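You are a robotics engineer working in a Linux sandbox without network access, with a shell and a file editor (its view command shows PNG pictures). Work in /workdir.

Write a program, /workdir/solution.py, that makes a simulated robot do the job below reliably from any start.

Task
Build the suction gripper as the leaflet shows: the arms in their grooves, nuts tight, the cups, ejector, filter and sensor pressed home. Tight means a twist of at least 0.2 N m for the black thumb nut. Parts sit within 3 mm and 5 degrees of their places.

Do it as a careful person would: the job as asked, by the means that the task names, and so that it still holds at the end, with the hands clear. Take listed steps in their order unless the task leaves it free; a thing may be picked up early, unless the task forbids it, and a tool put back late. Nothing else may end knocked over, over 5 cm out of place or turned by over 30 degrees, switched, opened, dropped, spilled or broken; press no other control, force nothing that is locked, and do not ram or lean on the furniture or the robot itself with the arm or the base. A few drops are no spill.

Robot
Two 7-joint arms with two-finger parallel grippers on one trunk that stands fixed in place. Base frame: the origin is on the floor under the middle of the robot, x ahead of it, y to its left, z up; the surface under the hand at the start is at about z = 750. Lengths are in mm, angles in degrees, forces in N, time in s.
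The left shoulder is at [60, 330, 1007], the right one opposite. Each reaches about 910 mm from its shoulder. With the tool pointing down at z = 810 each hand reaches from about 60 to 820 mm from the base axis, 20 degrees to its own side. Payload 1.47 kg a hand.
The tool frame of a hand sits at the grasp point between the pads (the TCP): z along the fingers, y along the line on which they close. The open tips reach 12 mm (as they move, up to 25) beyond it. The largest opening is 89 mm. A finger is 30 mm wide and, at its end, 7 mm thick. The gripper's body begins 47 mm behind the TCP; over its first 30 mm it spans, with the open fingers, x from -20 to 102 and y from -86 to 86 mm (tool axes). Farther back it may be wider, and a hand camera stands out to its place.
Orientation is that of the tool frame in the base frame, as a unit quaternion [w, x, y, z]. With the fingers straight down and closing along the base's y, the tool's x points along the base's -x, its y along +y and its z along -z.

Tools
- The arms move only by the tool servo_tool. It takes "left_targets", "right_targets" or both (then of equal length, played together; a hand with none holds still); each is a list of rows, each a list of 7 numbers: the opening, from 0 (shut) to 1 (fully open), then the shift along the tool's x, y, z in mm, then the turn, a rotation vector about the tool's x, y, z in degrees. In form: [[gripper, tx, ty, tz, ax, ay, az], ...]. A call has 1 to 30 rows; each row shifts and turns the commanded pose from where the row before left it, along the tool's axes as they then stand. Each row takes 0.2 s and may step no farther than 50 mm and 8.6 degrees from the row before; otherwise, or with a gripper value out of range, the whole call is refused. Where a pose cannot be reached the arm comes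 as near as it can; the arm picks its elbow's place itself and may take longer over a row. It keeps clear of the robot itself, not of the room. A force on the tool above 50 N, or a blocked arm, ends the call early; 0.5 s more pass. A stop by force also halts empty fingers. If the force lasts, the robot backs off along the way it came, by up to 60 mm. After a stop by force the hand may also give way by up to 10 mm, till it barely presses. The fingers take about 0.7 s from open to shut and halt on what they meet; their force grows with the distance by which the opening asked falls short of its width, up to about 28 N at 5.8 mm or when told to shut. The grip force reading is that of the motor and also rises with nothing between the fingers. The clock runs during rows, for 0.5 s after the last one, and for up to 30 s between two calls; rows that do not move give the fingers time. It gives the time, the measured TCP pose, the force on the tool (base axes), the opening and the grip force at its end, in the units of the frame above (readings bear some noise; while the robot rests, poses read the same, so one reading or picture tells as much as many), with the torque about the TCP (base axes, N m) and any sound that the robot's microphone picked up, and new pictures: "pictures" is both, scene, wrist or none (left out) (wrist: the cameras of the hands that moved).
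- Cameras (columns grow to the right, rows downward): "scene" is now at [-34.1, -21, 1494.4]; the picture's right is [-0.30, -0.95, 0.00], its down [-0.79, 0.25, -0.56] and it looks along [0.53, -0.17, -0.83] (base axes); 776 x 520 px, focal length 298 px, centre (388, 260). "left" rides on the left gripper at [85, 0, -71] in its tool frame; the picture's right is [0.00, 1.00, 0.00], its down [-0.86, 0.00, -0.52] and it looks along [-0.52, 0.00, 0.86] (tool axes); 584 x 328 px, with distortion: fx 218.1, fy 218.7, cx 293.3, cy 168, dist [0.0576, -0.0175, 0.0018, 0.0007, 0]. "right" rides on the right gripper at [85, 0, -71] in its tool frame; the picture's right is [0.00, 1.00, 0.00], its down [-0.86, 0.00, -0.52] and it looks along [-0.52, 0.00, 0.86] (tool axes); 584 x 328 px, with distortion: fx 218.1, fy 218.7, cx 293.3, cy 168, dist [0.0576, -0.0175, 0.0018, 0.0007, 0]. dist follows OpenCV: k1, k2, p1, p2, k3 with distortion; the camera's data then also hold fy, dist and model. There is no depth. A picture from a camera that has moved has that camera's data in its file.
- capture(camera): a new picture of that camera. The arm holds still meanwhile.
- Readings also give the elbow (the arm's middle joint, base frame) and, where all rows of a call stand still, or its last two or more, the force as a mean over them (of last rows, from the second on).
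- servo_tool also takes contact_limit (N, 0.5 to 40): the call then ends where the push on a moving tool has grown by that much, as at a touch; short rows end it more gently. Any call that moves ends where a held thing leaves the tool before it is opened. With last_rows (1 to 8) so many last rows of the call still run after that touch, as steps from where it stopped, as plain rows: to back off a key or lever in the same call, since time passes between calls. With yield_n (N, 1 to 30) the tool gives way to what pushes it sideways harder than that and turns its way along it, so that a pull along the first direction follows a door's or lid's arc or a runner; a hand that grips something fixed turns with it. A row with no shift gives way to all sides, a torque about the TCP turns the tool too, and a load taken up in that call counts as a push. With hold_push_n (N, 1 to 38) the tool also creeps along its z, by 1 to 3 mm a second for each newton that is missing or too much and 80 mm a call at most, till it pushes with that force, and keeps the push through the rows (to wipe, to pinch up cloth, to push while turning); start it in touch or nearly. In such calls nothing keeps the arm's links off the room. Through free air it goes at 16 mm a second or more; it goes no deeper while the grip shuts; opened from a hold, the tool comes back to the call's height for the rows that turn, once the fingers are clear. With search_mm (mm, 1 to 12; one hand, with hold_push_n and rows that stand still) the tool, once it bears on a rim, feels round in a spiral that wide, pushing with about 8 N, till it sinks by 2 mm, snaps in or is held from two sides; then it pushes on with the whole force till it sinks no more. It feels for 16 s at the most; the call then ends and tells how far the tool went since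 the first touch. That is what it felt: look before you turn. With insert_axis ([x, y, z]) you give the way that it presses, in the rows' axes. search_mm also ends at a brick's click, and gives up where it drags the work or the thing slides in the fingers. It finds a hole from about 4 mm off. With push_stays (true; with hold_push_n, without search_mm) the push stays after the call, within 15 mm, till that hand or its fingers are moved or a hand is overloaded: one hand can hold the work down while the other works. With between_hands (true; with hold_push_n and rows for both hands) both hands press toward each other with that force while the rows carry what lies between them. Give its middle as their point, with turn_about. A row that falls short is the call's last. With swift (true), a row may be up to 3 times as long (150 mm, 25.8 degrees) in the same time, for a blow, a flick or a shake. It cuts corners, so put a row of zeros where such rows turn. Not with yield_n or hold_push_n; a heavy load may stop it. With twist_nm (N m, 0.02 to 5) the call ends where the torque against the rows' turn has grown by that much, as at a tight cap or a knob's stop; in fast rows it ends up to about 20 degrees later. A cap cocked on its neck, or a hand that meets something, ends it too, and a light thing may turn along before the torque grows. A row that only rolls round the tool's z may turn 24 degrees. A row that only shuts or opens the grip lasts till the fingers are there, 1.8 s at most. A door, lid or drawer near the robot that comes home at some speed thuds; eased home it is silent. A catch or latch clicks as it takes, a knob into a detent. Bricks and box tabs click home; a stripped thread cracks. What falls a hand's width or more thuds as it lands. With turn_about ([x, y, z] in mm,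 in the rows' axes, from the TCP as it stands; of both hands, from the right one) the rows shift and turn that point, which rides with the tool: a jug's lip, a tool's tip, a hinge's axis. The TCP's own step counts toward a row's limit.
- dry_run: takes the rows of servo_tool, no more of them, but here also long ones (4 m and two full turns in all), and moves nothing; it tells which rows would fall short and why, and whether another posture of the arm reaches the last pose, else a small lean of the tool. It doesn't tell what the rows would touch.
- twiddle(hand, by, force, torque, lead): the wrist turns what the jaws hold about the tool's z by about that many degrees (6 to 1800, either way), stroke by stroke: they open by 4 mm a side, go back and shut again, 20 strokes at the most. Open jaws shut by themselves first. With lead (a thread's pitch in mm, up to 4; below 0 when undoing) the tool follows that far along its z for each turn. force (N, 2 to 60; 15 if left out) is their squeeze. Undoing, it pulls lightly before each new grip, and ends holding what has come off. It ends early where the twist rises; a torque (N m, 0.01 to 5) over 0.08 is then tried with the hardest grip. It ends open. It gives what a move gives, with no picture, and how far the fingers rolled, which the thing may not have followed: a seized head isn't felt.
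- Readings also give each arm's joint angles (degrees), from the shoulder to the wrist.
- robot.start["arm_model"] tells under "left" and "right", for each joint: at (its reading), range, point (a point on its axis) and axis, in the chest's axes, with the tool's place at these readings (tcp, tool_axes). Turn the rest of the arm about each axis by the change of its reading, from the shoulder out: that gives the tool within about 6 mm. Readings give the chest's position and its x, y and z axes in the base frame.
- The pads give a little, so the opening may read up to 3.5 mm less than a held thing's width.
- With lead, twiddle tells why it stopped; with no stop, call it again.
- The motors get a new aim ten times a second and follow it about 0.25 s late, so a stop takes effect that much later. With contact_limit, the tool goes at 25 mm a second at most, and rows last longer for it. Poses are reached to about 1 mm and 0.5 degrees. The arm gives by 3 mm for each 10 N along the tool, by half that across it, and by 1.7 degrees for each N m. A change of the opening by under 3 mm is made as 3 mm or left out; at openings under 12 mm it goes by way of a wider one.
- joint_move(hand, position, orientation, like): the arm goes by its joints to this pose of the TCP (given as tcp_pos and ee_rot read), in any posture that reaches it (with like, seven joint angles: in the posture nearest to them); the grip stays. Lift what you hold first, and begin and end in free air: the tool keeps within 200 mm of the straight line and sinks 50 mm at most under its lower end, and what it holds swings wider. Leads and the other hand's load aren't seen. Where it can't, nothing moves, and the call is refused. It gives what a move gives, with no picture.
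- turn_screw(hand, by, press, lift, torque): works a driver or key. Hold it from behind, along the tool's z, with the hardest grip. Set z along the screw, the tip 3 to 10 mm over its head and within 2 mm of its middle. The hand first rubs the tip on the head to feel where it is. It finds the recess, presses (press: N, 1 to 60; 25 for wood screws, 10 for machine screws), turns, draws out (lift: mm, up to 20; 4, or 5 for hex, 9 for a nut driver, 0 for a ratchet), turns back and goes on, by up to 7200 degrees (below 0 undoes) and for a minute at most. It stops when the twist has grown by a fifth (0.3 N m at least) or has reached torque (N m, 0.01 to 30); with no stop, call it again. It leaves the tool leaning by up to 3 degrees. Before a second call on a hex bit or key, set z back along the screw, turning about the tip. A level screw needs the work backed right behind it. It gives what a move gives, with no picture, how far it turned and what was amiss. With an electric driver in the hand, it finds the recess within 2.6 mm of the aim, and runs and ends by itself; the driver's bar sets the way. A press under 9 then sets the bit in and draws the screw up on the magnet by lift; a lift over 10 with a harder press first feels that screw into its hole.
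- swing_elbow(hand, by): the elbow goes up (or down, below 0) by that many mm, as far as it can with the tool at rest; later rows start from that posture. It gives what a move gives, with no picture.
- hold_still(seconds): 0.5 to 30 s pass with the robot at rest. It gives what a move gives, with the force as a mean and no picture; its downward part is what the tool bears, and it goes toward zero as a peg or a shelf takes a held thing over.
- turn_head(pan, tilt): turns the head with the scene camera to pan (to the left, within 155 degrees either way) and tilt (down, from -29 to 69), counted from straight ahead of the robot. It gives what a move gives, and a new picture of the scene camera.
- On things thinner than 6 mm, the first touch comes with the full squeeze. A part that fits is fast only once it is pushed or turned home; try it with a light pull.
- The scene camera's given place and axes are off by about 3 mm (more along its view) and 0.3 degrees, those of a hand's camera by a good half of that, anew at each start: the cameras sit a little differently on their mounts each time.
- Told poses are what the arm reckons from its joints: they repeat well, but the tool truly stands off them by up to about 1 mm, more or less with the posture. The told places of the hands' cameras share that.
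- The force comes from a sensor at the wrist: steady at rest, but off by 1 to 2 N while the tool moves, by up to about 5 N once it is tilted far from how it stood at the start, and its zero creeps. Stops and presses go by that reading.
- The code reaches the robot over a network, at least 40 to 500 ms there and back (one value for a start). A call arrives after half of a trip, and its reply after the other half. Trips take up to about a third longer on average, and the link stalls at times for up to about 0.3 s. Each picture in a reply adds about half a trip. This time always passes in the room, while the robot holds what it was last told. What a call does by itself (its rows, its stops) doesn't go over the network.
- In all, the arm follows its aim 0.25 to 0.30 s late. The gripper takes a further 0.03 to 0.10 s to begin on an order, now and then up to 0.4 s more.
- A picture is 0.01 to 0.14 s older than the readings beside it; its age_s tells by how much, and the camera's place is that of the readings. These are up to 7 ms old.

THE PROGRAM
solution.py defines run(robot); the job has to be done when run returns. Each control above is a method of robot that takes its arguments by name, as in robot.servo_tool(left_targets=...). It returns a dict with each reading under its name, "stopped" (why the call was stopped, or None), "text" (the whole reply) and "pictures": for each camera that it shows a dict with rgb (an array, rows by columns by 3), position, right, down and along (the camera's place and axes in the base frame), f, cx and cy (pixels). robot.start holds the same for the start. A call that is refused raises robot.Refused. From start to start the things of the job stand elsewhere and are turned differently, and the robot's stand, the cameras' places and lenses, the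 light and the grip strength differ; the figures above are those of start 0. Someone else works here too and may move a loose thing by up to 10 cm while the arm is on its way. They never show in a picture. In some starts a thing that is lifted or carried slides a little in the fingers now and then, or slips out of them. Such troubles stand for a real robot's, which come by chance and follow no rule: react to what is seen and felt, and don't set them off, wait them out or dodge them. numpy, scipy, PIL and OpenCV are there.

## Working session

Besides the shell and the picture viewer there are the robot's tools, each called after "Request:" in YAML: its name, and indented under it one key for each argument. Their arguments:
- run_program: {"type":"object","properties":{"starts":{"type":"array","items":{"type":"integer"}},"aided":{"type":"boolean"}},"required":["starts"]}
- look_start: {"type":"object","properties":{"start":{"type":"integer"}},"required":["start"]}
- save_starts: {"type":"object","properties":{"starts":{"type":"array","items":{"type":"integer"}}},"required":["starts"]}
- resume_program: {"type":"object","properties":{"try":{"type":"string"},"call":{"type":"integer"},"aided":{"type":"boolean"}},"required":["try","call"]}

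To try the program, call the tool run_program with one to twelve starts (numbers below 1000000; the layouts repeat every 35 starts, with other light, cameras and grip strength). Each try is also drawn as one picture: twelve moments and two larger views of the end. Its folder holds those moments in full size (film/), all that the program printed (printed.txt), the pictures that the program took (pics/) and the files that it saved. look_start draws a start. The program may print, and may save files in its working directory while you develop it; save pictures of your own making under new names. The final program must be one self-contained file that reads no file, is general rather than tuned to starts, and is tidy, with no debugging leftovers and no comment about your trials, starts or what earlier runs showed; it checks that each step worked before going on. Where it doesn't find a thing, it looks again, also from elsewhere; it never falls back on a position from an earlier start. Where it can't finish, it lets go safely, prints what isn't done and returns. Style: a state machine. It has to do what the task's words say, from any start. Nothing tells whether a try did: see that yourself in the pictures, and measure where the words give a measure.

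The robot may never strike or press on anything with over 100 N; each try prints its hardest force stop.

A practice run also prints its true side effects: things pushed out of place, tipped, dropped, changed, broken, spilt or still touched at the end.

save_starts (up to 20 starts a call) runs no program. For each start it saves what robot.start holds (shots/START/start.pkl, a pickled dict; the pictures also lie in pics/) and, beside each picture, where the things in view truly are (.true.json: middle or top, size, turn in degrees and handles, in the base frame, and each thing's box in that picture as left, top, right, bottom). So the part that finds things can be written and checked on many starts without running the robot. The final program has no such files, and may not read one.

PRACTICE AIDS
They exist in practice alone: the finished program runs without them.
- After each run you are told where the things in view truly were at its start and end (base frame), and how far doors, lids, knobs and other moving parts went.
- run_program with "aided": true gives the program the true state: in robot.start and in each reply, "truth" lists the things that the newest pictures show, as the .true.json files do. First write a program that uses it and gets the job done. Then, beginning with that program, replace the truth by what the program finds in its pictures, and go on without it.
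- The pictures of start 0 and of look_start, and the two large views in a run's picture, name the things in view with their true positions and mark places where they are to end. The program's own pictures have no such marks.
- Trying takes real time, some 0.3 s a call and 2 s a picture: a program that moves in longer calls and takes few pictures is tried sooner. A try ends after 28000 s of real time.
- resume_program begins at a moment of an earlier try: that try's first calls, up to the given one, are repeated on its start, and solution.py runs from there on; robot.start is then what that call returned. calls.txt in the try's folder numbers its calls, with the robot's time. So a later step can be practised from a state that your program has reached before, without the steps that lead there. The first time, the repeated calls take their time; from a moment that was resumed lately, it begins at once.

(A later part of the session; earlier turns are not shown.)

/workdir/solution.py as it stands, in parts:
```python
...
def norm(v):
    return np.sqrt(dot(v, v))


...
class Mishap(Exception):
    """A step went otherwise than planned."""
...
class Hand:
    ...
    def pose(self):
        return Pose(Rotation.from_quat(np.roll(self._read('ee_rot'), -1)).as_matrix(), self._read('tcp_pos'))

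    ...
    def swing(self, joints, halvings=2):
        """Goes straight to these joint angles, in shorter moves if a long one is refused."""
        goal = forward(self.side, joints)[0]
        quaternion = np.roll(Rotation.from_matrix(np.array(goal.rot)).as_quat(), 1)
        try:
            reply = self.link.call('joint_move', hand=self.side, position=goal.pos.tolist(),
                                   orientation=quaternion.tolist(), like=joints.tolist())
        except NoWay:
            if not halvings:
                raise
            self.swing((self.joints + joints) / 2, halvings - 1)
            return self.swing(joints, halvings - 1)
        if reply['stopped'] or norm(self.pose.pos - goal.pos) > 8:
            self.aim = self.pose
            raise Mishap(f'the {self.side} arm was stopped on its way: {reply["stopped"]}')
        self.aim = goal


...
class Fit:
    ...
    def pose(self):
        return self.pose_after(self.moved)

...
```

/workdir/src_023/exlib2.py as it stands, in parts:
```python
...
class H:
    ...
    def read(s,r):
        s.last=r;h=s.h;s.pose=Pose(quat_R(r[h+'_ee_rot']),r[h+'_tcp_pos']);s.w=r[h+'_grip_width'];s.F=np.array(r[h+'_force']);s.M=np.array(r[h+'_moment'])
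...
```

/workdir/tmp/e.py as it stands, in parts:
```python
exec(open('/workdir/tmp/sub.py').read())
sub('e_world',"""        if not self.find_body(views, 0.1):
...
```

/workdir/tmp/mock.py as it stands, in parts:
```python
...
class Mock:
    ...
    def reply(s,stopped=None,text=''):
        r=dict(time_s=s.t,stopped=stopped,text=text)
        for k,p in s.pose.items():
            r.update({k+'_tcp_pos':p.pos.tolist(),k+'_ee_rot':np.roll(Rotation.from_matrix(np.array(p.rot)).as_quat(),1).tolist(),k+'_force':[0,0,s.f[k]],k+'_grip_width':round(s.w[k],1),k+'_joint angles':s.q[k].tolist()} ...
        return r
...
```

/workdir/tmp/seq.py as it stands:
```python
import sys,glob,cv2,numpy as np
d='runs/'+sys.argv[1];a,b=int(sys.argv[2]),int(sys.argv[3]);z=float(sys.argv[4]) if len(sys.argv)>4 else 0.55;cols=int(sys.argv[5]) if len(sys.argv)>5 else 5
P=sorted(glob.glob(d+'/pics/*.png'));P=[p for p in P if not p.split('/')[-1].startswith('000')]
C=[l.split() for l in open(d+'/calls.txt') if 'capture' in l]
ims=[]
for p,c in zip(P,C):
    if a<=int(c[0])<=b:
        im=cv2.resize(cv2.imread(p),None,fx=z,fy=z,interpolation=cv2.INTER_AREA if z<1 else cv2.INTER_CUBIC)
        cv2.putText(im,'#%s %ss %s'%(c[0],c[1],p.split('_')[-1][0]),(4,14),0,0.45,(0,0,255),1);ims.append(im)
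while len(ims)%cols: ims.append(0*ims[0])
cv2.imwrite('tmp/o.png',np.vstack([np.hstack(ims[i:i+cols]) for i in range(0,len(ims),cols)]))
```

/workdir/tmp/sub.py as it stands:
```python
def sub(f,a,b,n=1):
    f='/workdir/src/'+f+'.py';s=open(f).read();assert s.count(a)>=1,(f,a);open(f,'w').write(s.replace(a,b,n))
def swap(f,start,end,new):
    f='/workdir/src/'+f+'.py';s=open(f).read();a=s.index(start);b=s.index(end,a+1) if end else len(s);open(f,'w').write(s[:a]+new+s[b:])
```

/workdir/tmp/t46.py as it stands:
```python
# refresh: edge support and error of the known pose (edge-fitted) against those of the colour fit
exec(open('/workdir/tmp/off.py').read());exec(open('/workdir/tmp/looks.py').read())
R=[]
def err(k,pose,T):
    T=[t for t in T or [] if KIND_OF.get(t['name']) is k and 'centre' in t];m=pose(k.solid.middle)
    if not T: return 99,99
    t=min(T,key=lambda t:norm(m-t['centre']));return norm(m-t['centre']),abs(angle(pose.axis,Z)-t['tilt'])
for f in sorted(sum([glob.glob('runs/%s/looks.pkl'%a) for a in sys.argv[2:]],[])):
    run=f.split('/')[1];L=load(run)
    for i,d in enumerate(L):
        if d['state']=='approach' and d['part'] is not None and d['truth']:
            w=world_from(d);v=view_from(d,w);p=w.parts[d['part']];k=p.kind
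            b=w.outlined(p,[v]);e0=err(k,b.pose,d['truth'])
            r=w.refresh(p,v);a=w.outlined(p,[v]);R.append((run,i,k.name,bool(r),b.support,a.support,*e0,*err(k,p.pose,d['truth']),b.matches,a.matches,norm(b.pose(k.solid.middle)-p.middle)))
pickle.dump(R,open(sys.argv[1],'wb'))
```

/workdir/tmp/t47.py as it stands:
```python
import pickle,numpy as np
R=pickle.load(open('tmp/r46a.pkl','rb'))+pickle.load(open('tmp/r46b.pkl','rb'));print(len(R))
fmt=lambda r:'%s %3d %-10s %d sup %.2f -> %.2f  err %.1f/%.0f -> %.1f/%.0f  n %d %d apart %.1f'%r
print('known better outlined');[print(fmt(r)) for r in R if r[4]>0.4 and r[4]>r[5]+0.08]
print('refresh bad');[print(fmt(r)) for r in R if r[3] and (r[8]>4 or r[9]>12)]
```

View /workdir/tmp/o.png

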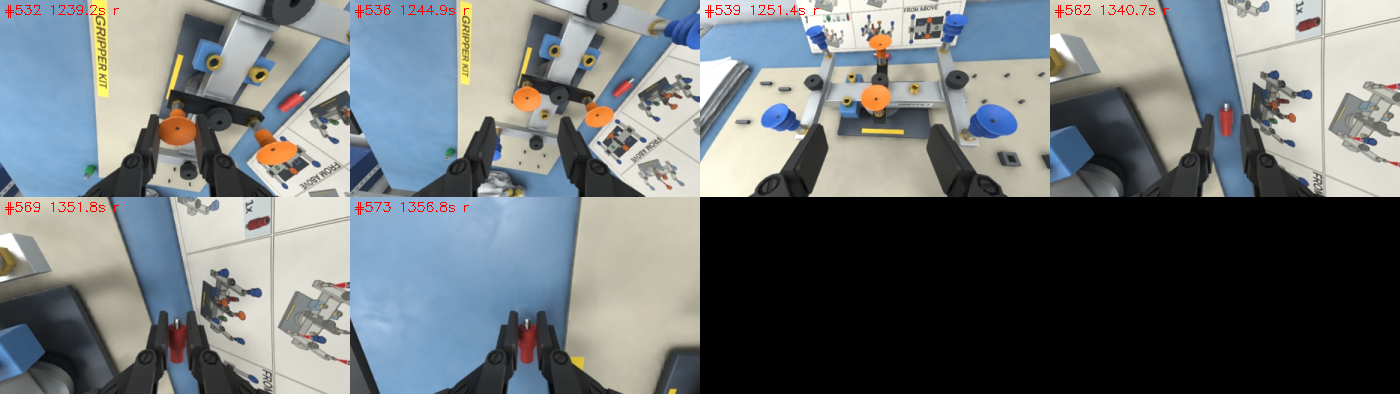

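View /workdir/runs/023_start1024/film/09_1295s.png

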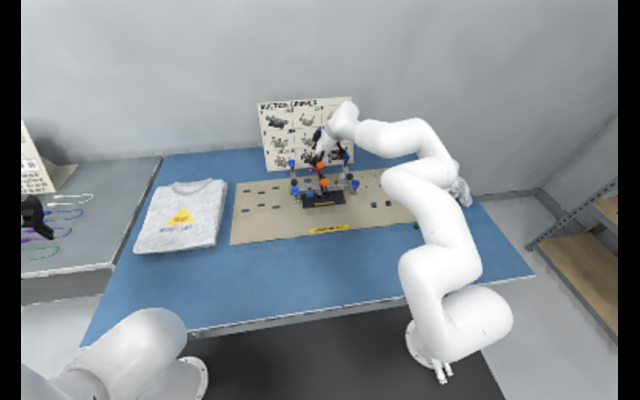

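```bash
cd /workdir; cat src/z_debug.py; cat tmp/t21a.txt | tail; ps aux | grep t21 | head -3
```

```text
# ======== debugging wrapper (not part of the final program)
import sys,os,pickle,time,builtins,traceback
np.set_printoptions(precision=1,suppress=True,linewidth=200)
OPT=#OPT
_log=open('log.txt','w');_looks=open('looks.pkl','wb');_t0=time.time();JOB=None;NCALL=[0];NLOOK=[0];TRUTH=[None]
def log(*a): builtins.print(*a,file=_log,flush=True)
def print(*a): log('PRINT',*a,traceback.format_exc() if sys.exception() and not isinstance(sys.exception(),Mishap) else '');builtins.print(*a) if 'in place' not in a[0] else 0
KIND_OF={'long silver arm':LONG_ARM,'short black arm':SHORT_ARM,'black thumb nut':NUT,'blue bellows cup':BLUE_CUP,'orange flat cup':ORANGE_CUP,'red ejector':EJECTOR,'white filter':FILTER,'green vacuum sensor':SENSOR}
_call=Link.call
def _logged(self,name,**k):
    NCALL[0]+=1;t=self.reply['time_s']
    if t>OPT.get('sim_limit',3300) or time.time()-_t0>OPT.get('real_limit',6600): raise TimeoutError('debug limit')
    if name=='twiddle' and OPT.get('notwiddle'): NCALL[0]-=1;return dict(stopped='torque')
    r=_call(self,name,**k)
    if name=='capture': TRUTH[0]=r.get('truth');_logged.pic=r['pictures'][k['camera']];return r
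    side=k.get('hand') or ('left' if 'left_targets' in k else 'right');rows=k.get(side+'_targets')
    txt=[l for l in r['text'].split('\n') if not any(l.startswith(p) for p in('left','right','time_s','chest','head','truth','stopped:'))]
    txt=' | '.join(txt).replace('the force on the tool changed by as much as was asked; the commanded pose now lies on the row\'s line, as far along as the tool got','TOUCH').replace('; the commanded pose is now the measured one','')[:200]
    log('  #%d'%NCALL[0],name[:5],side[0],'' if rows is None else 'n%d d%s'%(len(rows),JOB.hands[side].aim.rot@np.sum(rows,0)[1:4]),'T%.1f'%(r['time_s']-t),'p',np.array(r[side+'_tcp_pos']),'F',np.array(r[side+'_force']),'w',r[side+'_grip_width'],txt)
    return r
Link.call=_logged
def _p(p): return None if p is None else (np.array(p.rot),np.array(p.pos))
def _state(j):
    w=j.world;sl=w.slots+w.sockets
    return dict(board=_p(w.board),body=_p(w.body),leaflet=_p(w.leaflet),parts=[(KINDS.index(p.kind),_p(p.pose),sl.index(p.slot) if p.slot else None) for p in w.parts],
      flags=[(s.fast,s.done) for s in sl],part=w.parts.index(j.part) if j.part in w.parts else None,held=_p(j.held),side=j.hand.side,width=j.hand.width,cams={s:(_p(h.camera),h.tint) for s,h in j.hands.items()},
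      slot=sl.index(j.slot) if j.slot else None,stop=sl.index(j.stop.slot) if j.stop and j.stop.slot else None,state=j.now,call=NCALL[0],truth=TRUTH[0])
_look=Job.look
def _look2(self):
    v=_look(self);d=_state(self);pic=dict(_logged.pic);pic['rgb']=cv2.imencode('.png',np.ascontiguousarray(pic['rgb']))[1];d['picture']=pic
    pickle.dump(d,_looks);_looks.flush();log('  #%d look %d'%(NCALL[0],NLOOK[0]));NLOOK[0]+=1;return v
Job.look=_look2
def vs_truth(part,pose=None):
    pose=pose or part.pose;m=pose(part.kind.solid.middle);T=[t for t in TRUTH[0] or [] if KIND_OF.get(t['name']) is part.kind and 'centre' in t]
    s='est %s tilt %.1f yaw %.1f'%(m,angle(pose.axis,Z),guess_of(part.kind,pose)[3])
    if T: t=min(T,key=lambda t:norm(m-t['centre']));s+=' | true err %s tilt %s yaw %s'%(m-t['centre'],t['tilt'],t['yaw'])
    return s
def _wrap(cls,name,after):
    f=getattr(cls,name)
    def g(self,*a,**k):
        t=time.process_time();r=f(self,*a,**k);s=after(self,r,*a,**k)
        if s: log('     ',name,s,'(%.1fs)'%(time.process_time()-t))
        return r
    setattr(cls,name,g)
def _hold(h): return 'none' if not h else 'DUCKS '*h.ducks+'%s c%.1f lean %.0f alpha %.0f roll %.0f open %.0f at %s'%(h.side,h.cost,angle(h.tool.axis,-Z),angle(h.grip.axis,-Z),90-angle(h.tool.rot[:,1],Z),h.opening,h.tool.pos)
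_wrap(World,'trace',lambda w,r,part,*a,**k:'%s q%.1f %s'%(part.kind.name,r[1],vs_truth(part,r[0])))
_wrap(World,'refresh',lambda w,r,part,v:'%s %s %s'%(part.kind.name,r,vs_truth(part)))
_wrap(World,'follow_body',lambda w,r,v:'%s %s yaw %.2f'%(r,w.body.pos,bearing(w.body.rot[:,0])))
_wrap(World,'follow_arm',lambda w,r,s,v:'%s %.1f'%(s.place.pos-s.seat.pos,bearing(s.place.rot[:,0])))
_wrap(World,'detect',lambda w,r,*a:'missing %s'%[(k.name,w.missing(k)) for k in KINDS if w.missing(k)])
_wrap(World,'follow_part',lambda w,r,s,v:'%s %s %.1f'%(s.name,*w.misfit(s)))
_wrap(Route,'pick',lambda s,r:'%s %s -> %s stages %d: %s'%(s.part.kind.name,s.part.middle,s.slot and s.slot.name,s.stages,_hold(r)))
_wrap(Route,'place',lambda s,r,*a:'none' if not r else '%s tilt %.0f %s'%(r[0].slot and r[0].slot.name,angle(r[0].pose.axis,Z),_hold(r[1])))
_wrap(Job,'line_up',lambda s,r,*a:'off %.2f'%r)
def _named(name):
    f=getattr(Job,name)
    def g(self):
        self.now=name;log('%s  t=%.0f real=%.0f cpu=%.0f call=%d'%(name.upper(),self.link.reply['time_s'],time.time()-_t0,time.process_time(),NCALL[0]))
        if name=='choose': pickle.dump(_state(self),open('state_%d.pkl'%NCALL[0],'wb'))
        if name=='choose' and OPT.get('until') and self.world.slots[OPT['until']-1].done: return self.finish
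        r=f(self)
        if name=='verify' and OPT.get('notwiddle') and self.slot.kind is NUT and self.slot.fast: self.slot.done=True
        return r
    setattr(Job,name,g)
for _n in 'survey search choose approach grasp carry set_down lay_down let_go mount insert verify fasten inspect recover finish'.split(): _named(_n)
def _restore(j,d):
    w=j.world;sl=w.slots+w.sockets;w.board,w.body,w.leaflet=[Pose(*d[k]) for k in('board','body','leaflet')];w.lay_out()
    for k,p,s in d['parts']: w.parts.append(Part(KINDS[k],Pose(*p)));w.put(w.parts[-1],Pose(*p),None if s is None else sl[s])
    for s,f in zip(sl,d['flags']): s.fast,s.done=f;s.tried=bool(s.part)
    for s,h in j.hands.items(): h.camera,h.tint=Pose(*d['cams'][s][0]),d['cams'][s][1]
    j.hand=j.hands[d['side']];j.count['tours']=1
def run(robot):
    global JOB
    JOB=Job(robot);JOB.now='start'
    if OPT.get('resume'):
        _restore(JOB,pickle.load(open(OPT['resume'],'rb')));Job.survey=Job.choose
        for h in JOB.hands.values(): h.opening=h.width
    try: JOB.run()
    except Exception: log(traceback.format_exc());builtins.print(traceback.format_exc()[-600:])
    log('END t=%.0f real=%.0f cpu=%.0f'%(JOB.link.reply['time_s'],time.time()-_t0,time.process_time()))
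020_start701 15 34s off thumb nut [2. 1. 3.] tilt 0 est 50
020_start706 15 20s 
agent    14624  0.0  0.0   4320  2660 ?        S    08:31   0:00 grep t21
```

```bash
cd /workdir; cat runs/023_start1033/printed.txt; python tmp/seq.py 023_start1033 277 400 0.5 5; sed -n 277,400p runs/023_start1033/calls.txt | awk '{printf "%s:%s:%s ", $1,$2,substr($4,1,3)}'
```

```text
The left arm is in place.
The right arm is in place.
The middle arm is in place.
The left nut is in place.
The thumb nut is not where it was.
The right nut is in place.
the thumb nut did not go in.
the thumb nut did not go in.
The middle nut is in place.
The far cup of the left arm is in place.
The near cup of the left arm is in place.
The far cup of the right arm is in place.
The near cup of the right arm is in place.
The far cup of the middle arm is in place.
The near cup of the middle arm is in place.
The ejector is in place.
The filter is in place.
The sensor is in place.
The gripper is built.
277:776.4:cap 278:778.0:ser 279:780.5:ser 280:782.6:ser 281:783.7:ser 282:785.5:ser 283:788.0:ser 284:788.1:cap 285:790.3:joi 286:791.4:joi 287:791.5:cap 288:793.0:ser 289:793.2:cap 290:794.5:ser 291:794.6:cap 292:795.7:ser 293:796.8:ser 294:798.1:ser 295:799.4:ser 296:800.5:ser 297:801.4:ser 298:803.1:ser 299:804.4:ser 300:805.6:ser 301:807.1:ser 302:808.2:ser 303:809.6:ser 304:811.5:ser 305:813.8:ser 306:813.9:cap 307:816.2:joi 308:816.4:cap 309:818.0:ser 310:818.2:cap 311:819.4:ser 312:819.6:cap 313:820.6:ser 314:821.9:ser 315:823.2:ser 316:824.3:ser 317:825.5:ser 318:826.4:ser 319:828.0:ser 320:829.3:ser 321:830.6:ser 322:832.3:ser 323:833.2:ser 324:834.9:ser 325:836.6:ser 326:838.9:ser 327:841.5:joi 328:843.6:joi 329:850.3:ser 330:853.3:ser 331:854.4:ser 332:856.3:ser 333:858.7:ser 334:862.1:joi 335:863.5:joi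 336:864.8:ser 337:865.0:cap 338:867.7:joi 339:869.6:joi 340:869.8:cap 341:873.4:joi 342:876.5:joi 343:876.6:cap 344:882.2:joi 345:882.4:cap 346:887.8:joi 347:889.1:ser 348:889.2:cap 349:890.6:ser 350:893.1:ser 351:895.2:ser 352:896.9:ser 353:898.6:ser 354:900.9:ser 355:901.1:cap 356:902.4:joi 357:905.0:joi 358:906.0:joi 359:906.1:cap 360:907.8:ser 361:907.9:cap 362:909.2:ser 363:909.3:cap 364:910.4:ser 365:912.8:ser 366:914.3:ser 367:915.4:ser 368:916.9:ser 369:918.0:ser 370:919.1:ser 371:920.8:ser 372:923.1:ser 373:923.2:cap 374:924.8:joi 375:926.1:ser 376:926.2:cap 377:929.2:joi 378:931.6:joi 379:932.9:ser 380:933.1:cap 381:934.3:joi 382:934.4:cap 383:935.5:ser 384:938.1:ser 385:940.2:ser 386:1002.9:twi 387:1063.3:twi 388:1098.2:twi 389:1100.1:ser 390:1102.6:ser 391:1102.7:cap 392:1104.4:joi 393:1105.3:joi 394:1106.6:ser 395:1106.8:cap 396:1109.2:joi 397:1110.8:joi 398:1112.1:ser 399:1112.3:cap 400:1114.0:ser 
```

View /workdir/tmp/o.png

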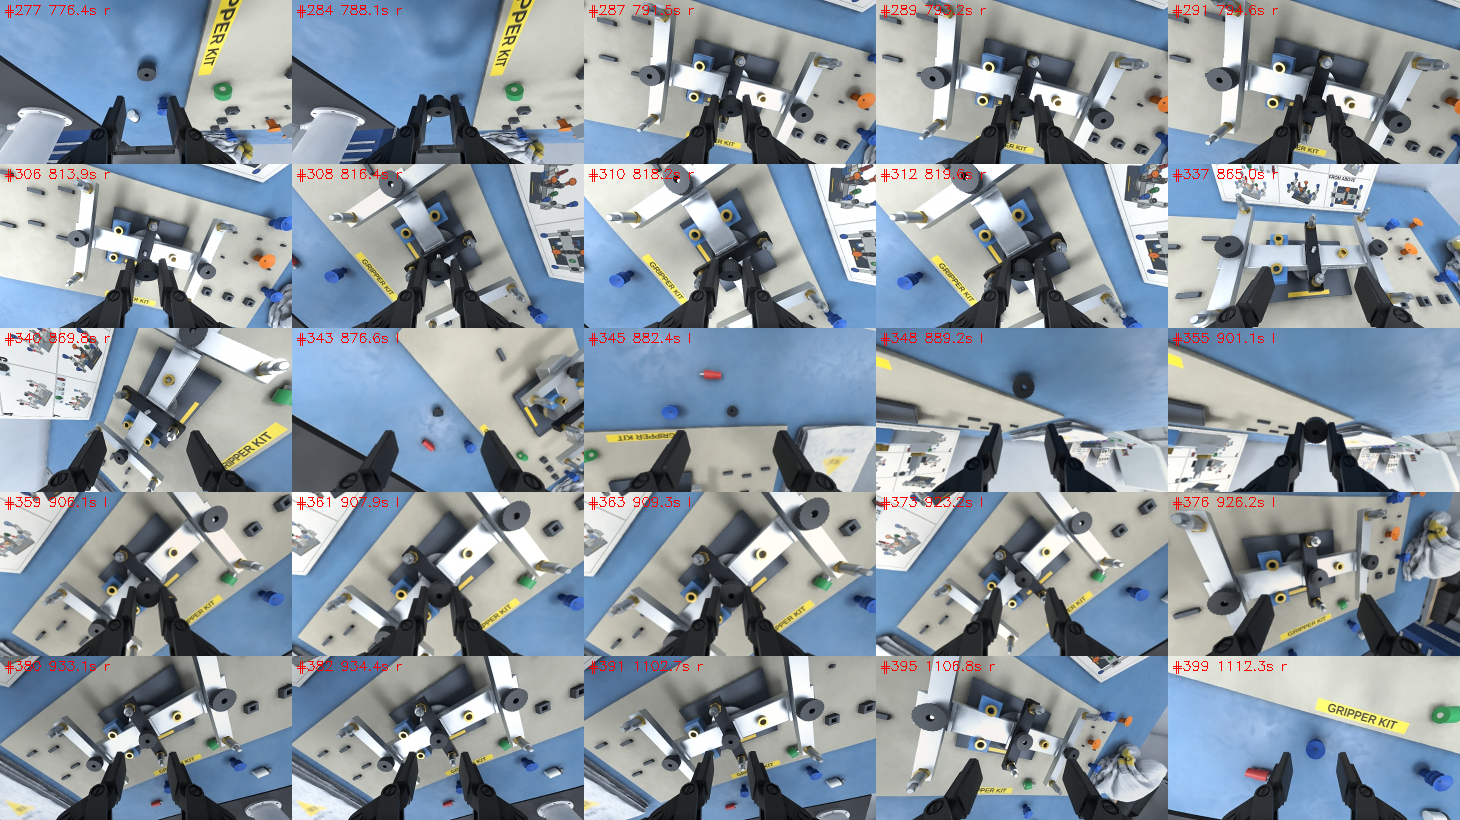

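```bash
cd /workdir; for i in $(seq 1 55); do if pgrep -f 'tmp/t21.py|tmp/t46.py' >/dev/null; then sleep 10; else break; fi; done; cat tmp/t21a.txt; pgrep -af 'tmp/t'
```

```text
020_start701 15 34s off thumb nut [2. 1. 3.] tilt 0 est 50
020_start706 15 20s 
020_start707 15 25s 
020_start708 15 28s 
020_start710 15 27s 
020_start713 15 30s 
020_start717 15 30s 
020_start720 15 38s 
020_start722 15 33s 
020_start724 15 21s off thumb nut [-2. -2.  3.] tilt 0 est 50
020_start726 15 27s 
020_start727 15 30s 
Counter({'good': 178, 'off': 2}) 352.52619099617004
```

```bash
cd /workdir; ls -l tmp/r46*.pkl; cat tmp/bg1.txt | tail -5; python tmp/t47.py | tail -30; cat tmp/t46.py
```

```text
-rw-r--r-- 1 agent agent 69585 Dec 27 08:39 tmp/r46a.pkl
-rw-r--r-- 1 agent agent 71441 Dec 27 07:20 tmp/r46b.pkl
760
known better outlined
refresh bad
018_start70 102 blue cup   1 sup 0.07 -> 0.58  err 22.5/85 -> 6.6/21  n 13 87 apart 24.6
020_start708 118 blue cup   1 sup 0.22 -> 0.47  err 24.1/14 -> 14.9/13  n 40 99 apart 22.5
020_start708 119 blue cup   1 sup 0.39 -> 0.62  err 14.6/13 -> 14.9/16  n 69 122 apart 1.9
020_start708 134 blue cup   1 sup 0.43 -> 0.54  err 4.4/6 -> 8.9/4  n 43 98 apart 4.6
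017_start31  73 thumb nut  1 sup 0.68 -> 0.76  err 0.9/2 -> 4.3/11  n 46 68 apart 3.7
017_start33  27 long arm   1 sup 0.19 -> 0.30  err 21.8/0 -> 9.9/17  n 67 118 apart 19.5
017_start67  35 long arm   1 sup 0.40 -> 0.67  err 4.0/4 -> 5.9/3  n 149 263 apart 9.5
017_start67 163 short arm  1 sup 0.09 -> 0.40  err 394.0/46 -> 433.0/49  n 23 67 apart 60.9
018_start93  29 short arm  1 sup 0.72 -> 0.66  err 2.9/2 -> 4.9/3  n 210 202 apart 2.1
# refresh: edge support and error of the known pose (edge-fitted) against those of the colour fit
exec(open('/workdir/tmp/off.py').read());exec(open('/workdir/tmp/looks.py').read())
R=[]
def err(k,pose,T):
    T=[t for t in T or [] if KIND_OF.get(t['name']) is k and 'centre' in t];m=pose(k.solid.middle)
    if not T: return 99,99
    t=min(T,key=lambda t:norm(m-t['centre']));return norm(m-t['centre']),abs(angle(pose.axis,Z)-t['tilt'])
for f in sorted(sum([glob.glob('runs/%s/looks.pkl'%a) for a in sys.argv[2:]],[])):
    run=f.split('/')[1];L=load(run)
    for i,d in enumerate(L):
        if d['state']=='approach' and d['part'] is not None and d['truth']:
            w=world_from(d);v=view_from(d,w);p=w.parts[d['part']];k=p.kind
            b=w.outlined(p,[v]);e0=err(k,b.pose,d['truth'])
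            r=w.refresh(p,v);a=w.outlined(p,[v]);R.append((run,i,k.name,bool(r),b.support,a.support,*e0,*err(k,p.pose,d['truth']),b.matches,a.matches,norm(b.pose(k.solid.middle)-p.middle)))
pickle.dump(R,open(sys.argv[1],'wb'))
```

```bash
cd /workdir; python - <<'E'
exec(open('/workdir/tmp/sub.py').read())
sub('c_hands','''        if reply['stopped'] or norm(self.pose.pos - goal.pos) > 8:
            self.aim = self.pose
            raise Mishap(f'the {self.side} arm was stopped on its way: {reply["stopped"]}')
''','''        short = norm(self.pose.pos - goal.pos)
        if reply['stopped'] or short > 8:
            self.aim = self.pose
            raise Mishap(f'the {self.side} arm ended {short:.0f} mm off its aim: {reply["stopped"] or "no stop told"}')
''')
E
cat tmp/build.py; python tmp/build.py z_debug; python -m py_compile solution.py && echo ok
```

```text
import sys,os,pickle
import numpy as np
def source(pieces):
    s=''.join(open(f'/workdir/src/{f}.py').read() for f in pieces)
    return s.replace('#OPT',open('/workdir/tmp/opt.txt').read().strip()).replace('#COLOURS\n',open('/workdir/src/colours.txt').read())
ALL=[f[:-3] for f in sorted(os.listdir('/workdir/src')) if f[1]=='_' and f.endswith('.py') and f[0]<'z']
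if __name__=='__main__':
    open('/workdir/solution.py','w').write(source(ALL+sys.argv[1:]).rstrip()+'\n')
ok
```

```bash
cd /workdir; cat tmp/opt.txt
```

```text
dict(sim_limit=3300,real_limit=6600)
```

Request:
run_program:
  starts: [1019,1024]

```text
start 1019: the program ran to its end; ended at 1658 s after 685 calls; force stops 0; side effects: none; picture: runs/024_start1019/film.png
truly, at the start (base frame, mm): long silver arm middle [655.0, 200.0, 788.0], turned -90.0 degrees; short black arm middle [642.0, 151.0, 788.0], turned -78.0 degrees; long silver arm middle [547.0, 57.0, 783.0], turned -106.0 degrees; black thumb nut middle [458.0, 209.0, 767.0], turned -15.0 degrees; blue bellows cup middle [750.0, -77.0, 774.0], turned 100.0 degrees; blue bellows cup middle [797.0, -299.0, 766.0], turned 174.0 degrees; black thumb nut middle [432.0, -9.0, 759.0], turned 23.0 degrees; orange flat cup middle [644.0, -502.0, 762.0], turned -1.0 degrees; orange flat cup middle [658.0, -425.0, 770.0], turned -145.0 degrees; black thumb nut middle [520.0, -51.0, 767.0], turned -139.0 degrees; blue bellows cup middle [790.0, -500.0, 766.0], turned -61.0 degrees; blue bellows cup middle [584.0, -367.0, 774.0], turned 158.0 degrees; red ejector middle [607.0, -288.0, 767.0], turned 55.0 degrees; white filter middle [498.0, -97.0, 769.0], turned 163.0 degrees; green vacuum sensor middle [528.0, -245.0, 770.0], turned 59.0 degrees; white antistatic t-shirt middle [598.0, -621.0, 793.0], its own corners (two of the hem, then the upper outer ends) [[473.0, -627.0, 759.0], [618.0, -604.0, 752.0], [501.0, -726.0, 753.0], [516.0, -558.0, 751.0]], the middle of its top edge [725.0, -649.0, 763.0], 13% lying open
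truly, at the end (base frame, mm): long silver arm middle [640.0, -8.0, 847.0], turned -90.0 degrees; short black arm middle [640.0, -120.0, 847.0], turned -90.0 degrees; long silver arm middle [640.0, -232.0, 847.0], turned -90.0 degrees; black thumb nut middle [640.0, -8.0, 848.0], turned -52.0 degrees; blue bellows cup middle [562.0, -9.0, 877.0], turned -133.0 degrees; blue bellows cup middle [718.0, -9.0, 877.0], turned 171.0 degrees; black thumb nut middle [640.0, -232.0, 848.0], turned -7.0 degrees; orange flat cup middle [590.0, -120.0, 873.0], turned -34.0 degrees; orange flat cup middle [690.0, -120.0, 874.0], turned -116.0 degrees; black thumb nut middle [640.0, -120.0, 848.0], turned -163.0 degrees; blue bellows cup middle [562.0, -231.0, 877.0], turned -55.0 degrees; blue bellows cup middle [718.0, -232.0, 877.0], turned 153.0 degrees; red ejector middle [666.0, -64.0, 849.0], turned -157.0 degrees; white filter middle [614.0, -64.0, 847.0], turned 164.0 degrees; green vacuum sensor middle [640.0, -176.0, 843.0], turned -90.0 degrees; white antistatic t-shirt middle [598.0, -620.0, 792.0], its own corners (two of the hem, then the upper outer ends) [[473.0, -627.0, 759.0], [618.0, -604.0, 752.0], [501.0, -726.0, 753.0], [516.0, -558.0, 751.0]], the middle of its top edge [725.0, -649.0, 763.0], 13% lying open
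the orange cup is not in the fingers.
The gripper is built.

start 1024: the program ran to its end; ended at 1535 s after 683 calls; force stops 0; side effects: none; picture: runs/024_start1024/film.png
truly, at the start (base frame, mm): long silver arm middle [625.0, 156.0, 788.0], turned 118.0 degrees; short black arm middle [651.0, 263.0, 772.0], turned 90.0 degrees; long silver arm middle [751.0, 72.0, 780.0], turned 1.0 degrees; black thumb nut middle [484.0, 25.0, 767.0], turned 148.0 degrees; blue bellows cup middle [542.0, -252.0, 774.0], turned 75.0 degrees; blue bellows cup middle [756.0, -67.0, 774.0], turned -123.0 degrees; black thumb nut middle [503.0, 74.0, 767.0], turned 165.0 degrees; orange flat cup middle [569.0, -385.0, 770.0], turned 49.0 degrees; orange flat cup middle [575.0, -467.0, 770.0], turned 44.0 degrees; black thumb nut middle [478.0, -184.0, 767.0], turned 38.0 degrees; blue bellows cup middle [661.0, -399.0, 774.0], turned -168.0 degrees; blue bellows cup middle [641.0, -480.0, 774.0], turned -156.0 degrees; red ejector middle [805.0, -107.0, 759.0], turned -104.0 degrees; white filter middle [495.0, -509.0, 761.0], turned -84.0 degrees; green vacuum sensor middle [429.0, -454.0, 767.0], turned -173.0 degrees; gripper body middle [640.0, -120.0, 805.0], turned -90.0 degrees
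truly, at the end (base frame, mm): long silver arm middle [639.0, -8.0, 847.0], turned 90.0 degrees; short black arm middle [640.0, -120.0, 847.0], turned -90.0 degrees; long silver arm middle [640.0, -232.0, 847.0], turned 90.0 degrees; black thumb nut middle [639.0, -232.0, 848.0], turned 111.0 degrees; blue bellows cup middle [717.0, -8.0, 877.0], turned -8.0 degrees; blue bellows cup middle [562.0, -8.0, 877.0], turned -13.0 degrees; black thumb nut middle [640.0, -8.0, 848.0], turned 135.0 degrees; orange flat cup middle [691.0, -120.0, 874.0], turned 48.0 degrees; orange flat cup middle [590.0, -120.0, 873.0], turned 37.0 degrees; black thumb nut middle [640.0, -120.0, 848.0], turned 0.0 degrees; blue bellows cup middle [718.0, -232.0, 877.0], turned -168.0 degrees; blue bellows cup middle [562.0, -232.0, 877.0], turned -161.0 degrees; red ejector middle [666.0, -64.0, 849.0], turned -173.0 degrees; white filter middle [614.0, -64.0, 848.0], turned 65.0 degrees; green vacuum sensor middle [640.0, -176.0, 843.0], turned -61.0 degrees; white antistatic t-shirt middle [598.0, -621.0, 793.0], its own corners (two of the hem, then the upper outer ends) [[473.0, -627.0, 759.0], [618.0, -604.0, 752.0], [501.0, -726.0, 753.0], [516.0, -558.0, 751.0]], the middle of its top edge [725.0, -649.0, 763.0], 13% lying open
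the right arm ended 9 mm off its aim: no stop told.
The gripper is built.
```

```bash
cd /workdir; grep -n -B14 -A8 'ended 9 mm' runs/024_start1024/log.txt | cut -c1-260
```

```text
906-  #509 joint r  T5.4 p [ 529.2 -129.7  909.7] F [ 0.6 -0.2  0.5] w 58.4 
907-  #510 servo r n1 d[0. 0. 0.] T1.2 p [ 529.2 -129.6  909.9] F [ 0.5 -0.1  0.6] w 88.8 
908-  #511 look 118
909-      follow_body True [ 640.5 -120.4  758.2] yaw -0.11 (0.1s)
910-      follow_arm [ 0.6  0.2 -0.2] 0.1 (0.0s)
911-      trace orange cup q3.1 est [ 591.1 -120.   873.8] tilt 1.1 yaw 156.6 (0.1s)
912-      follow_part near cup of the middle arm [0.1 0.1 0.5] 1.3 (0.1s)
913-PRINT The near cup of the middle arm is in place. 
914-CHOOSE  t=1212 real=2295 cpu=93 call=511
915-      pick ejector [ 806.1 -107.5  759.4] -> ejector stages 3: right c47.2 lean 31 alpha 60 roll 6 open 40 at [ 802.2 -112.3  784.3] (7.8s)
916-APPROACH  t=1212 real=2302 cpu=101 call=511
917-  #512 joint r  T10.1 p [ 473.5 -153.2 1110. ] F [0.9 0.1 0.8] w 88.8 
918-  #513 joint r  T4.0 p [ 796.6 -111.3  968.7] F [ 0.2 -0.1  0.6] w 88.8 
919-  #514 joint r  T1.1 p [ 798.6 -112.2  847.6] F [ 5.7 -0.5  9.2] w 88.8 
920:PRINT the right arm ended 9 mm off its aim: no stop told. 
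921-RECOVER  t=1227 real=2318 cpu=101 call=514
922-  #515 servo r n5 d[-1.4  0.3 14.9] T1.6 p [ 795.  -110.9  853.5] F [ 0.8 -0.1  1.1] w 88.8 
923-  #516 servo r n8 d[-3.7  0.9 39.8] T2.2 p [ 791.1 -109.5  893.7] F [0.2 0.1 0.7] w 88.8 
924-CHOOSE  t=1231 real=2326 cpu=101 call=516
925-      pick ejector [ 806.1 -107.5  759.4] -> ejector stages 3: right c49.1 lean 31 alpha 60 roll -6 open 29 at [ 802.  -112.8  785.2] (7.5s)
926-APPROACH  t=1231 real=2334 cpu=109 call=516
927-  #517 joint r  T12.0 p [ 796.3 -111.3  970.9] F [0.4 0.4 1.4] w 88.8 
928-  #518 joint r  T1.1 p [ 798.4 -112.4  847. ] F [6.  0.1 7.9] w 88.8 
```

```bash
cd /workdir; grep -n -B22 -A12 'PRINT the orange' runs/024_start1019/log.txt | cut -c1-240; grep -n 'pick' runs/024_start1019/log.txt | head -20 | cut -c1-200
```

```text
762-  #429 joint r  T1.1 p [ 526.2 -207.4  935.7] F [-0.8 -0.4  0.1] w 52.4 
763-  #430 servo r n1 d[0. 0. 0.] T1.4 p [ 525.9 -207.5  935. ] F [-0.8 -0.3  0.1] w 88.4 
764-  #431 look 103
765-      follow_body True [ 640.2 -120.4  758.3] yaw -0.00 (0.1s)
766-      follow_arm [0.2 0.1 0. ] -0.4 (0.0s)
767-      trace blue cup q3.1 est [ 562.3 -231.8  877.3] tilt 1.0 yaw -90.6 (0.2s)
768-      follow_part near cup of the right arm [-0.1  0.1  0.2] 1.1 (0.2s)
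769-PRINT The near cup of the right arm is in place. 
770-CHOOSE  t=1184 real=2180 cpu=80 call=431
771-      pick orange cup [ 658.2 -425.9  770.8] -> far cup of the middle arm stages 1: right c6.8 lean 0 alpha 0 roll 0 open 58 at [ 658.2 -425.9  795.3] (0.7s)
772-APPROACH  t=1184 real=2181 cpu=81 call=431
773-  #432 joint r  T3.3 p [ 526.1 -207.5 1065.7] F [-0.9 -0.3  0.2] w 88.4 
774-  #433 joint r  T2.1 p [ 658.4 -426.4  849.8] F [-1.4 -0.1 -0.1] w 88.4 
775-  #434 servo r n1 d[0. 0. 0.] T1.4 p [ 658.2 -425.9  850.1] F [-0.9 -0.4  0.1] w 58.4 
776-  #435 look 104
777-      refresh orange cup True est [ 658.5 -425.9  770.6] tilt 0.0 yaw 0.0 (0.2s)
778-      pick orange cup [ 658.5 -425.9  770.6] -> far cup of the middle arm stages 1: right c4.6 lean 0 alpha 0 roll 0 open 58 at [ 658.5 -425.9  795.1] (0.3s)
779-GRASP  t=1191 real=2191 cpu=82 call=435
780-  #436 servo r n1 d[ 0.4  0.  -0.2] T1.9 p [ 658.2 -425.9  850.1] F [-0.8 -0.3  0.2] w 58.4 
781-  #437 servo r n9 d[  0.  -0. -45.] T2.5 p [ 659.  -425.9  805.4] F [-0.9 -0.3  0.2] w 58.4 
782-  #438 servo r n7 d[  0.   0. -10.] T2.2 p [ 658.3 -425.4  795.1] F [-0.8 -0.7 -0.1] w 58.4 
783-  #439 servo r n1 d[0. 0. 0.] T1.4 p [ 658.4 -425.4  795.5] F [-1.  -0.5  0.2] w 0.0 
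784:PRINT the orange cup is not in the fingers. 
785-RECOVER  t=1199 real=2202 cpu=82 call=439
786-LET_GO  t=1199 real=2202 cpu=82 call=439
787-  #440 servo r n1 d[0. 0. 0.] T1.4 p [ 658.4 -425.4  795.4] F [-0.9 -0.6  0.1] w 58.0 
788-  #441 servo r n6 d[-0.  0. 15.] T2.0 p [ 659.1 -425.6  810.2] F [-0.9 -0.4 -0.2] w 58.4 
789-  #442 servo r n9 d[-0.   0.1 40. ] T2.6 p [ 658.8 -425.5  849.7] F [-1.  -0.5 -0.1] w 58.4 
790-SEARCH  t=1205 real=2208 cpu=82 call=442
791-  #443 joint r  T2.5 p [ 610.  -361.1  919. ] F [-0.9 -0.1  0. ] w 58.0 
792-  #444 servo r n1 d[0. 0. 0.] T1.5 p [ 610.  -361.   918.9] F [-1.  -0.4  0.2] w 88.8 
793-  #445 look 105
794-  #446 joint r  T4.4 p [ 592.  -474.3  917.6] F [-0.6 -0.4  0.3] w 88.8 
795-  #447 look 106
796-      follow_body True [ 640.2 -120.   758.1] yaw -0.00 (0.1s)
27:      pick blue cup [750.3 -77.5 773.5] -> far cup of the left arm stages 2: right c23.2 lean 15 alpha 15 roll 0 open 52 at [746.1 -77.7 792. ] (1.4s)
33:      pick blue cup [750.3 -77.6 774. ] -> far cup of the left arm stages 2: right c22.6 lean 15 alpha 15 roll 0 open 52 at [746.1 -77.8 792.4] (0.3s)
57:      pick long arm [655.3 199.9 788.9] -> left arm stages 1: left c11.3 lean 1 alpha 0 roll 1 open 31 at [655.3 200.1 800.9] (0.3s)
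64:      pick long arm [655.3 199.7 788.9] -> left arm stages 1: left c8.4 lean 0 alpha 0 roll 0 open 31 at [655.3 199.7 800.9] (0.2s)
109:      pick long arm [547.4  56.4 783.5] -> right arm stages 2: right c29.2 lean 29 alpha 15 roll 26 open 31 at [515.5  58.9 796.4] (2.4s)
121:      pick long arm [547.2  56.3 783.2] -> right arm stages 2: right c26.8 lean 30 alpha 15 roll 27 open 31 at [515.2  58.5 796. ] (0.2s)
178:      pick short arm [642.3 150.6 788.8] -> middle arm stages 1: right c10.6 lean 15 alpha 15 roll 0 open 42 at [636.  149.3 802.9] (0.3s)
185:      pick short arm [642.5 150.6 788.8] -> middle arm stages 1: right c8.3 lean 15 alpha 15 roll 0 open 42 at [636.2 149.3 802.9] (0.1s)
231:      pick thumb nut [458.5 208.8 767.4] -> left nut stages 1: right c5.7 lean 0 alpha 0 roll 0 open 49 at [458.5 208.8 789.9] (0.5s)
238:      pick thumb nut [458.2 208.8 768.4] -> left nut stages 1: right c3.5 lean 0 alpha 0 roll -0 open 49 at [458.3 208.8 790.8] (0.3s)
314:      pick thumb nut [432.5  -9.4 759.8] -> right nut stages 1: right c7.3 lean 0 alpha 0 roll 0 open 49 at [427.6  -9.8 781.3] (0.6s)
320:      pick thumb nut [432.1  -9.4 759.8] -> right nut stages 1: right c4.9 lean 0 alpha 0 roll 0 open 49 at [427.1  -9.7 781.2] (0.3s)
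396:      pick thumb nut [520.3 -51.3 767.4] -> middle nut stages 1: right c6.6 lean 15 alpha 15 roll -0 open 49 at [515.6 -54.2 792.2] (0.5s)
403:      pick thumb nut [520.  -51.4 767.6] -> middle nut stages 1: right c4.8 lean 15 alpha 15 roll -0 open 49 at [515.3 -54.3 792.3] (0.3s)
482:      pick blue cup [ 797.1 -299.7  766.6] -> far cup of the left arm stages 1: right c7.6 lean 14 alpha 15 roll 2 open 52 at [ 792.6 -299.1  788. ] (0.6s)
489:      pick blue cup [ 797.1 -299.9  766.6] -> far cup of the left arm stages 1: right c5.4 lean 15 alpha 15 roll 2 open 52 at [ 792.3 -299.5  788. ] (0.2s)
556:      pick blue cup [ 400.  -300.   766.3] -> near cup of the left arm stages 1: right c7.4 lean 0 alpha 0 roll 0 open 52 at [ 400.  -300.   788.3] (1.2s)
563:      pick blue cup [ 399.9 -300.2  766.4] -> near cup of the left arm stages 1: right c5.4 lean 1 alpha 0 roll -1 open 52 at [ 399.5 -300.4  788.4] (0.5s)
624:      pick blue cup [ 583.9 -367.6  774.1] -> far cup of the right arm stages 1: right c6.0 lean 0 alpha 0 roll 0 open 52 at [ 583.9 -367.6  796.1] (1.0s)
631:      pick blue cup [ 584.2 -367.6  773.9] -> far cup of the right arm stages 1: right c3.6 lean 0 alpha 0 roll 0 open 52 at [ 584.2 -367.6  795.9] (0.5s)
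```

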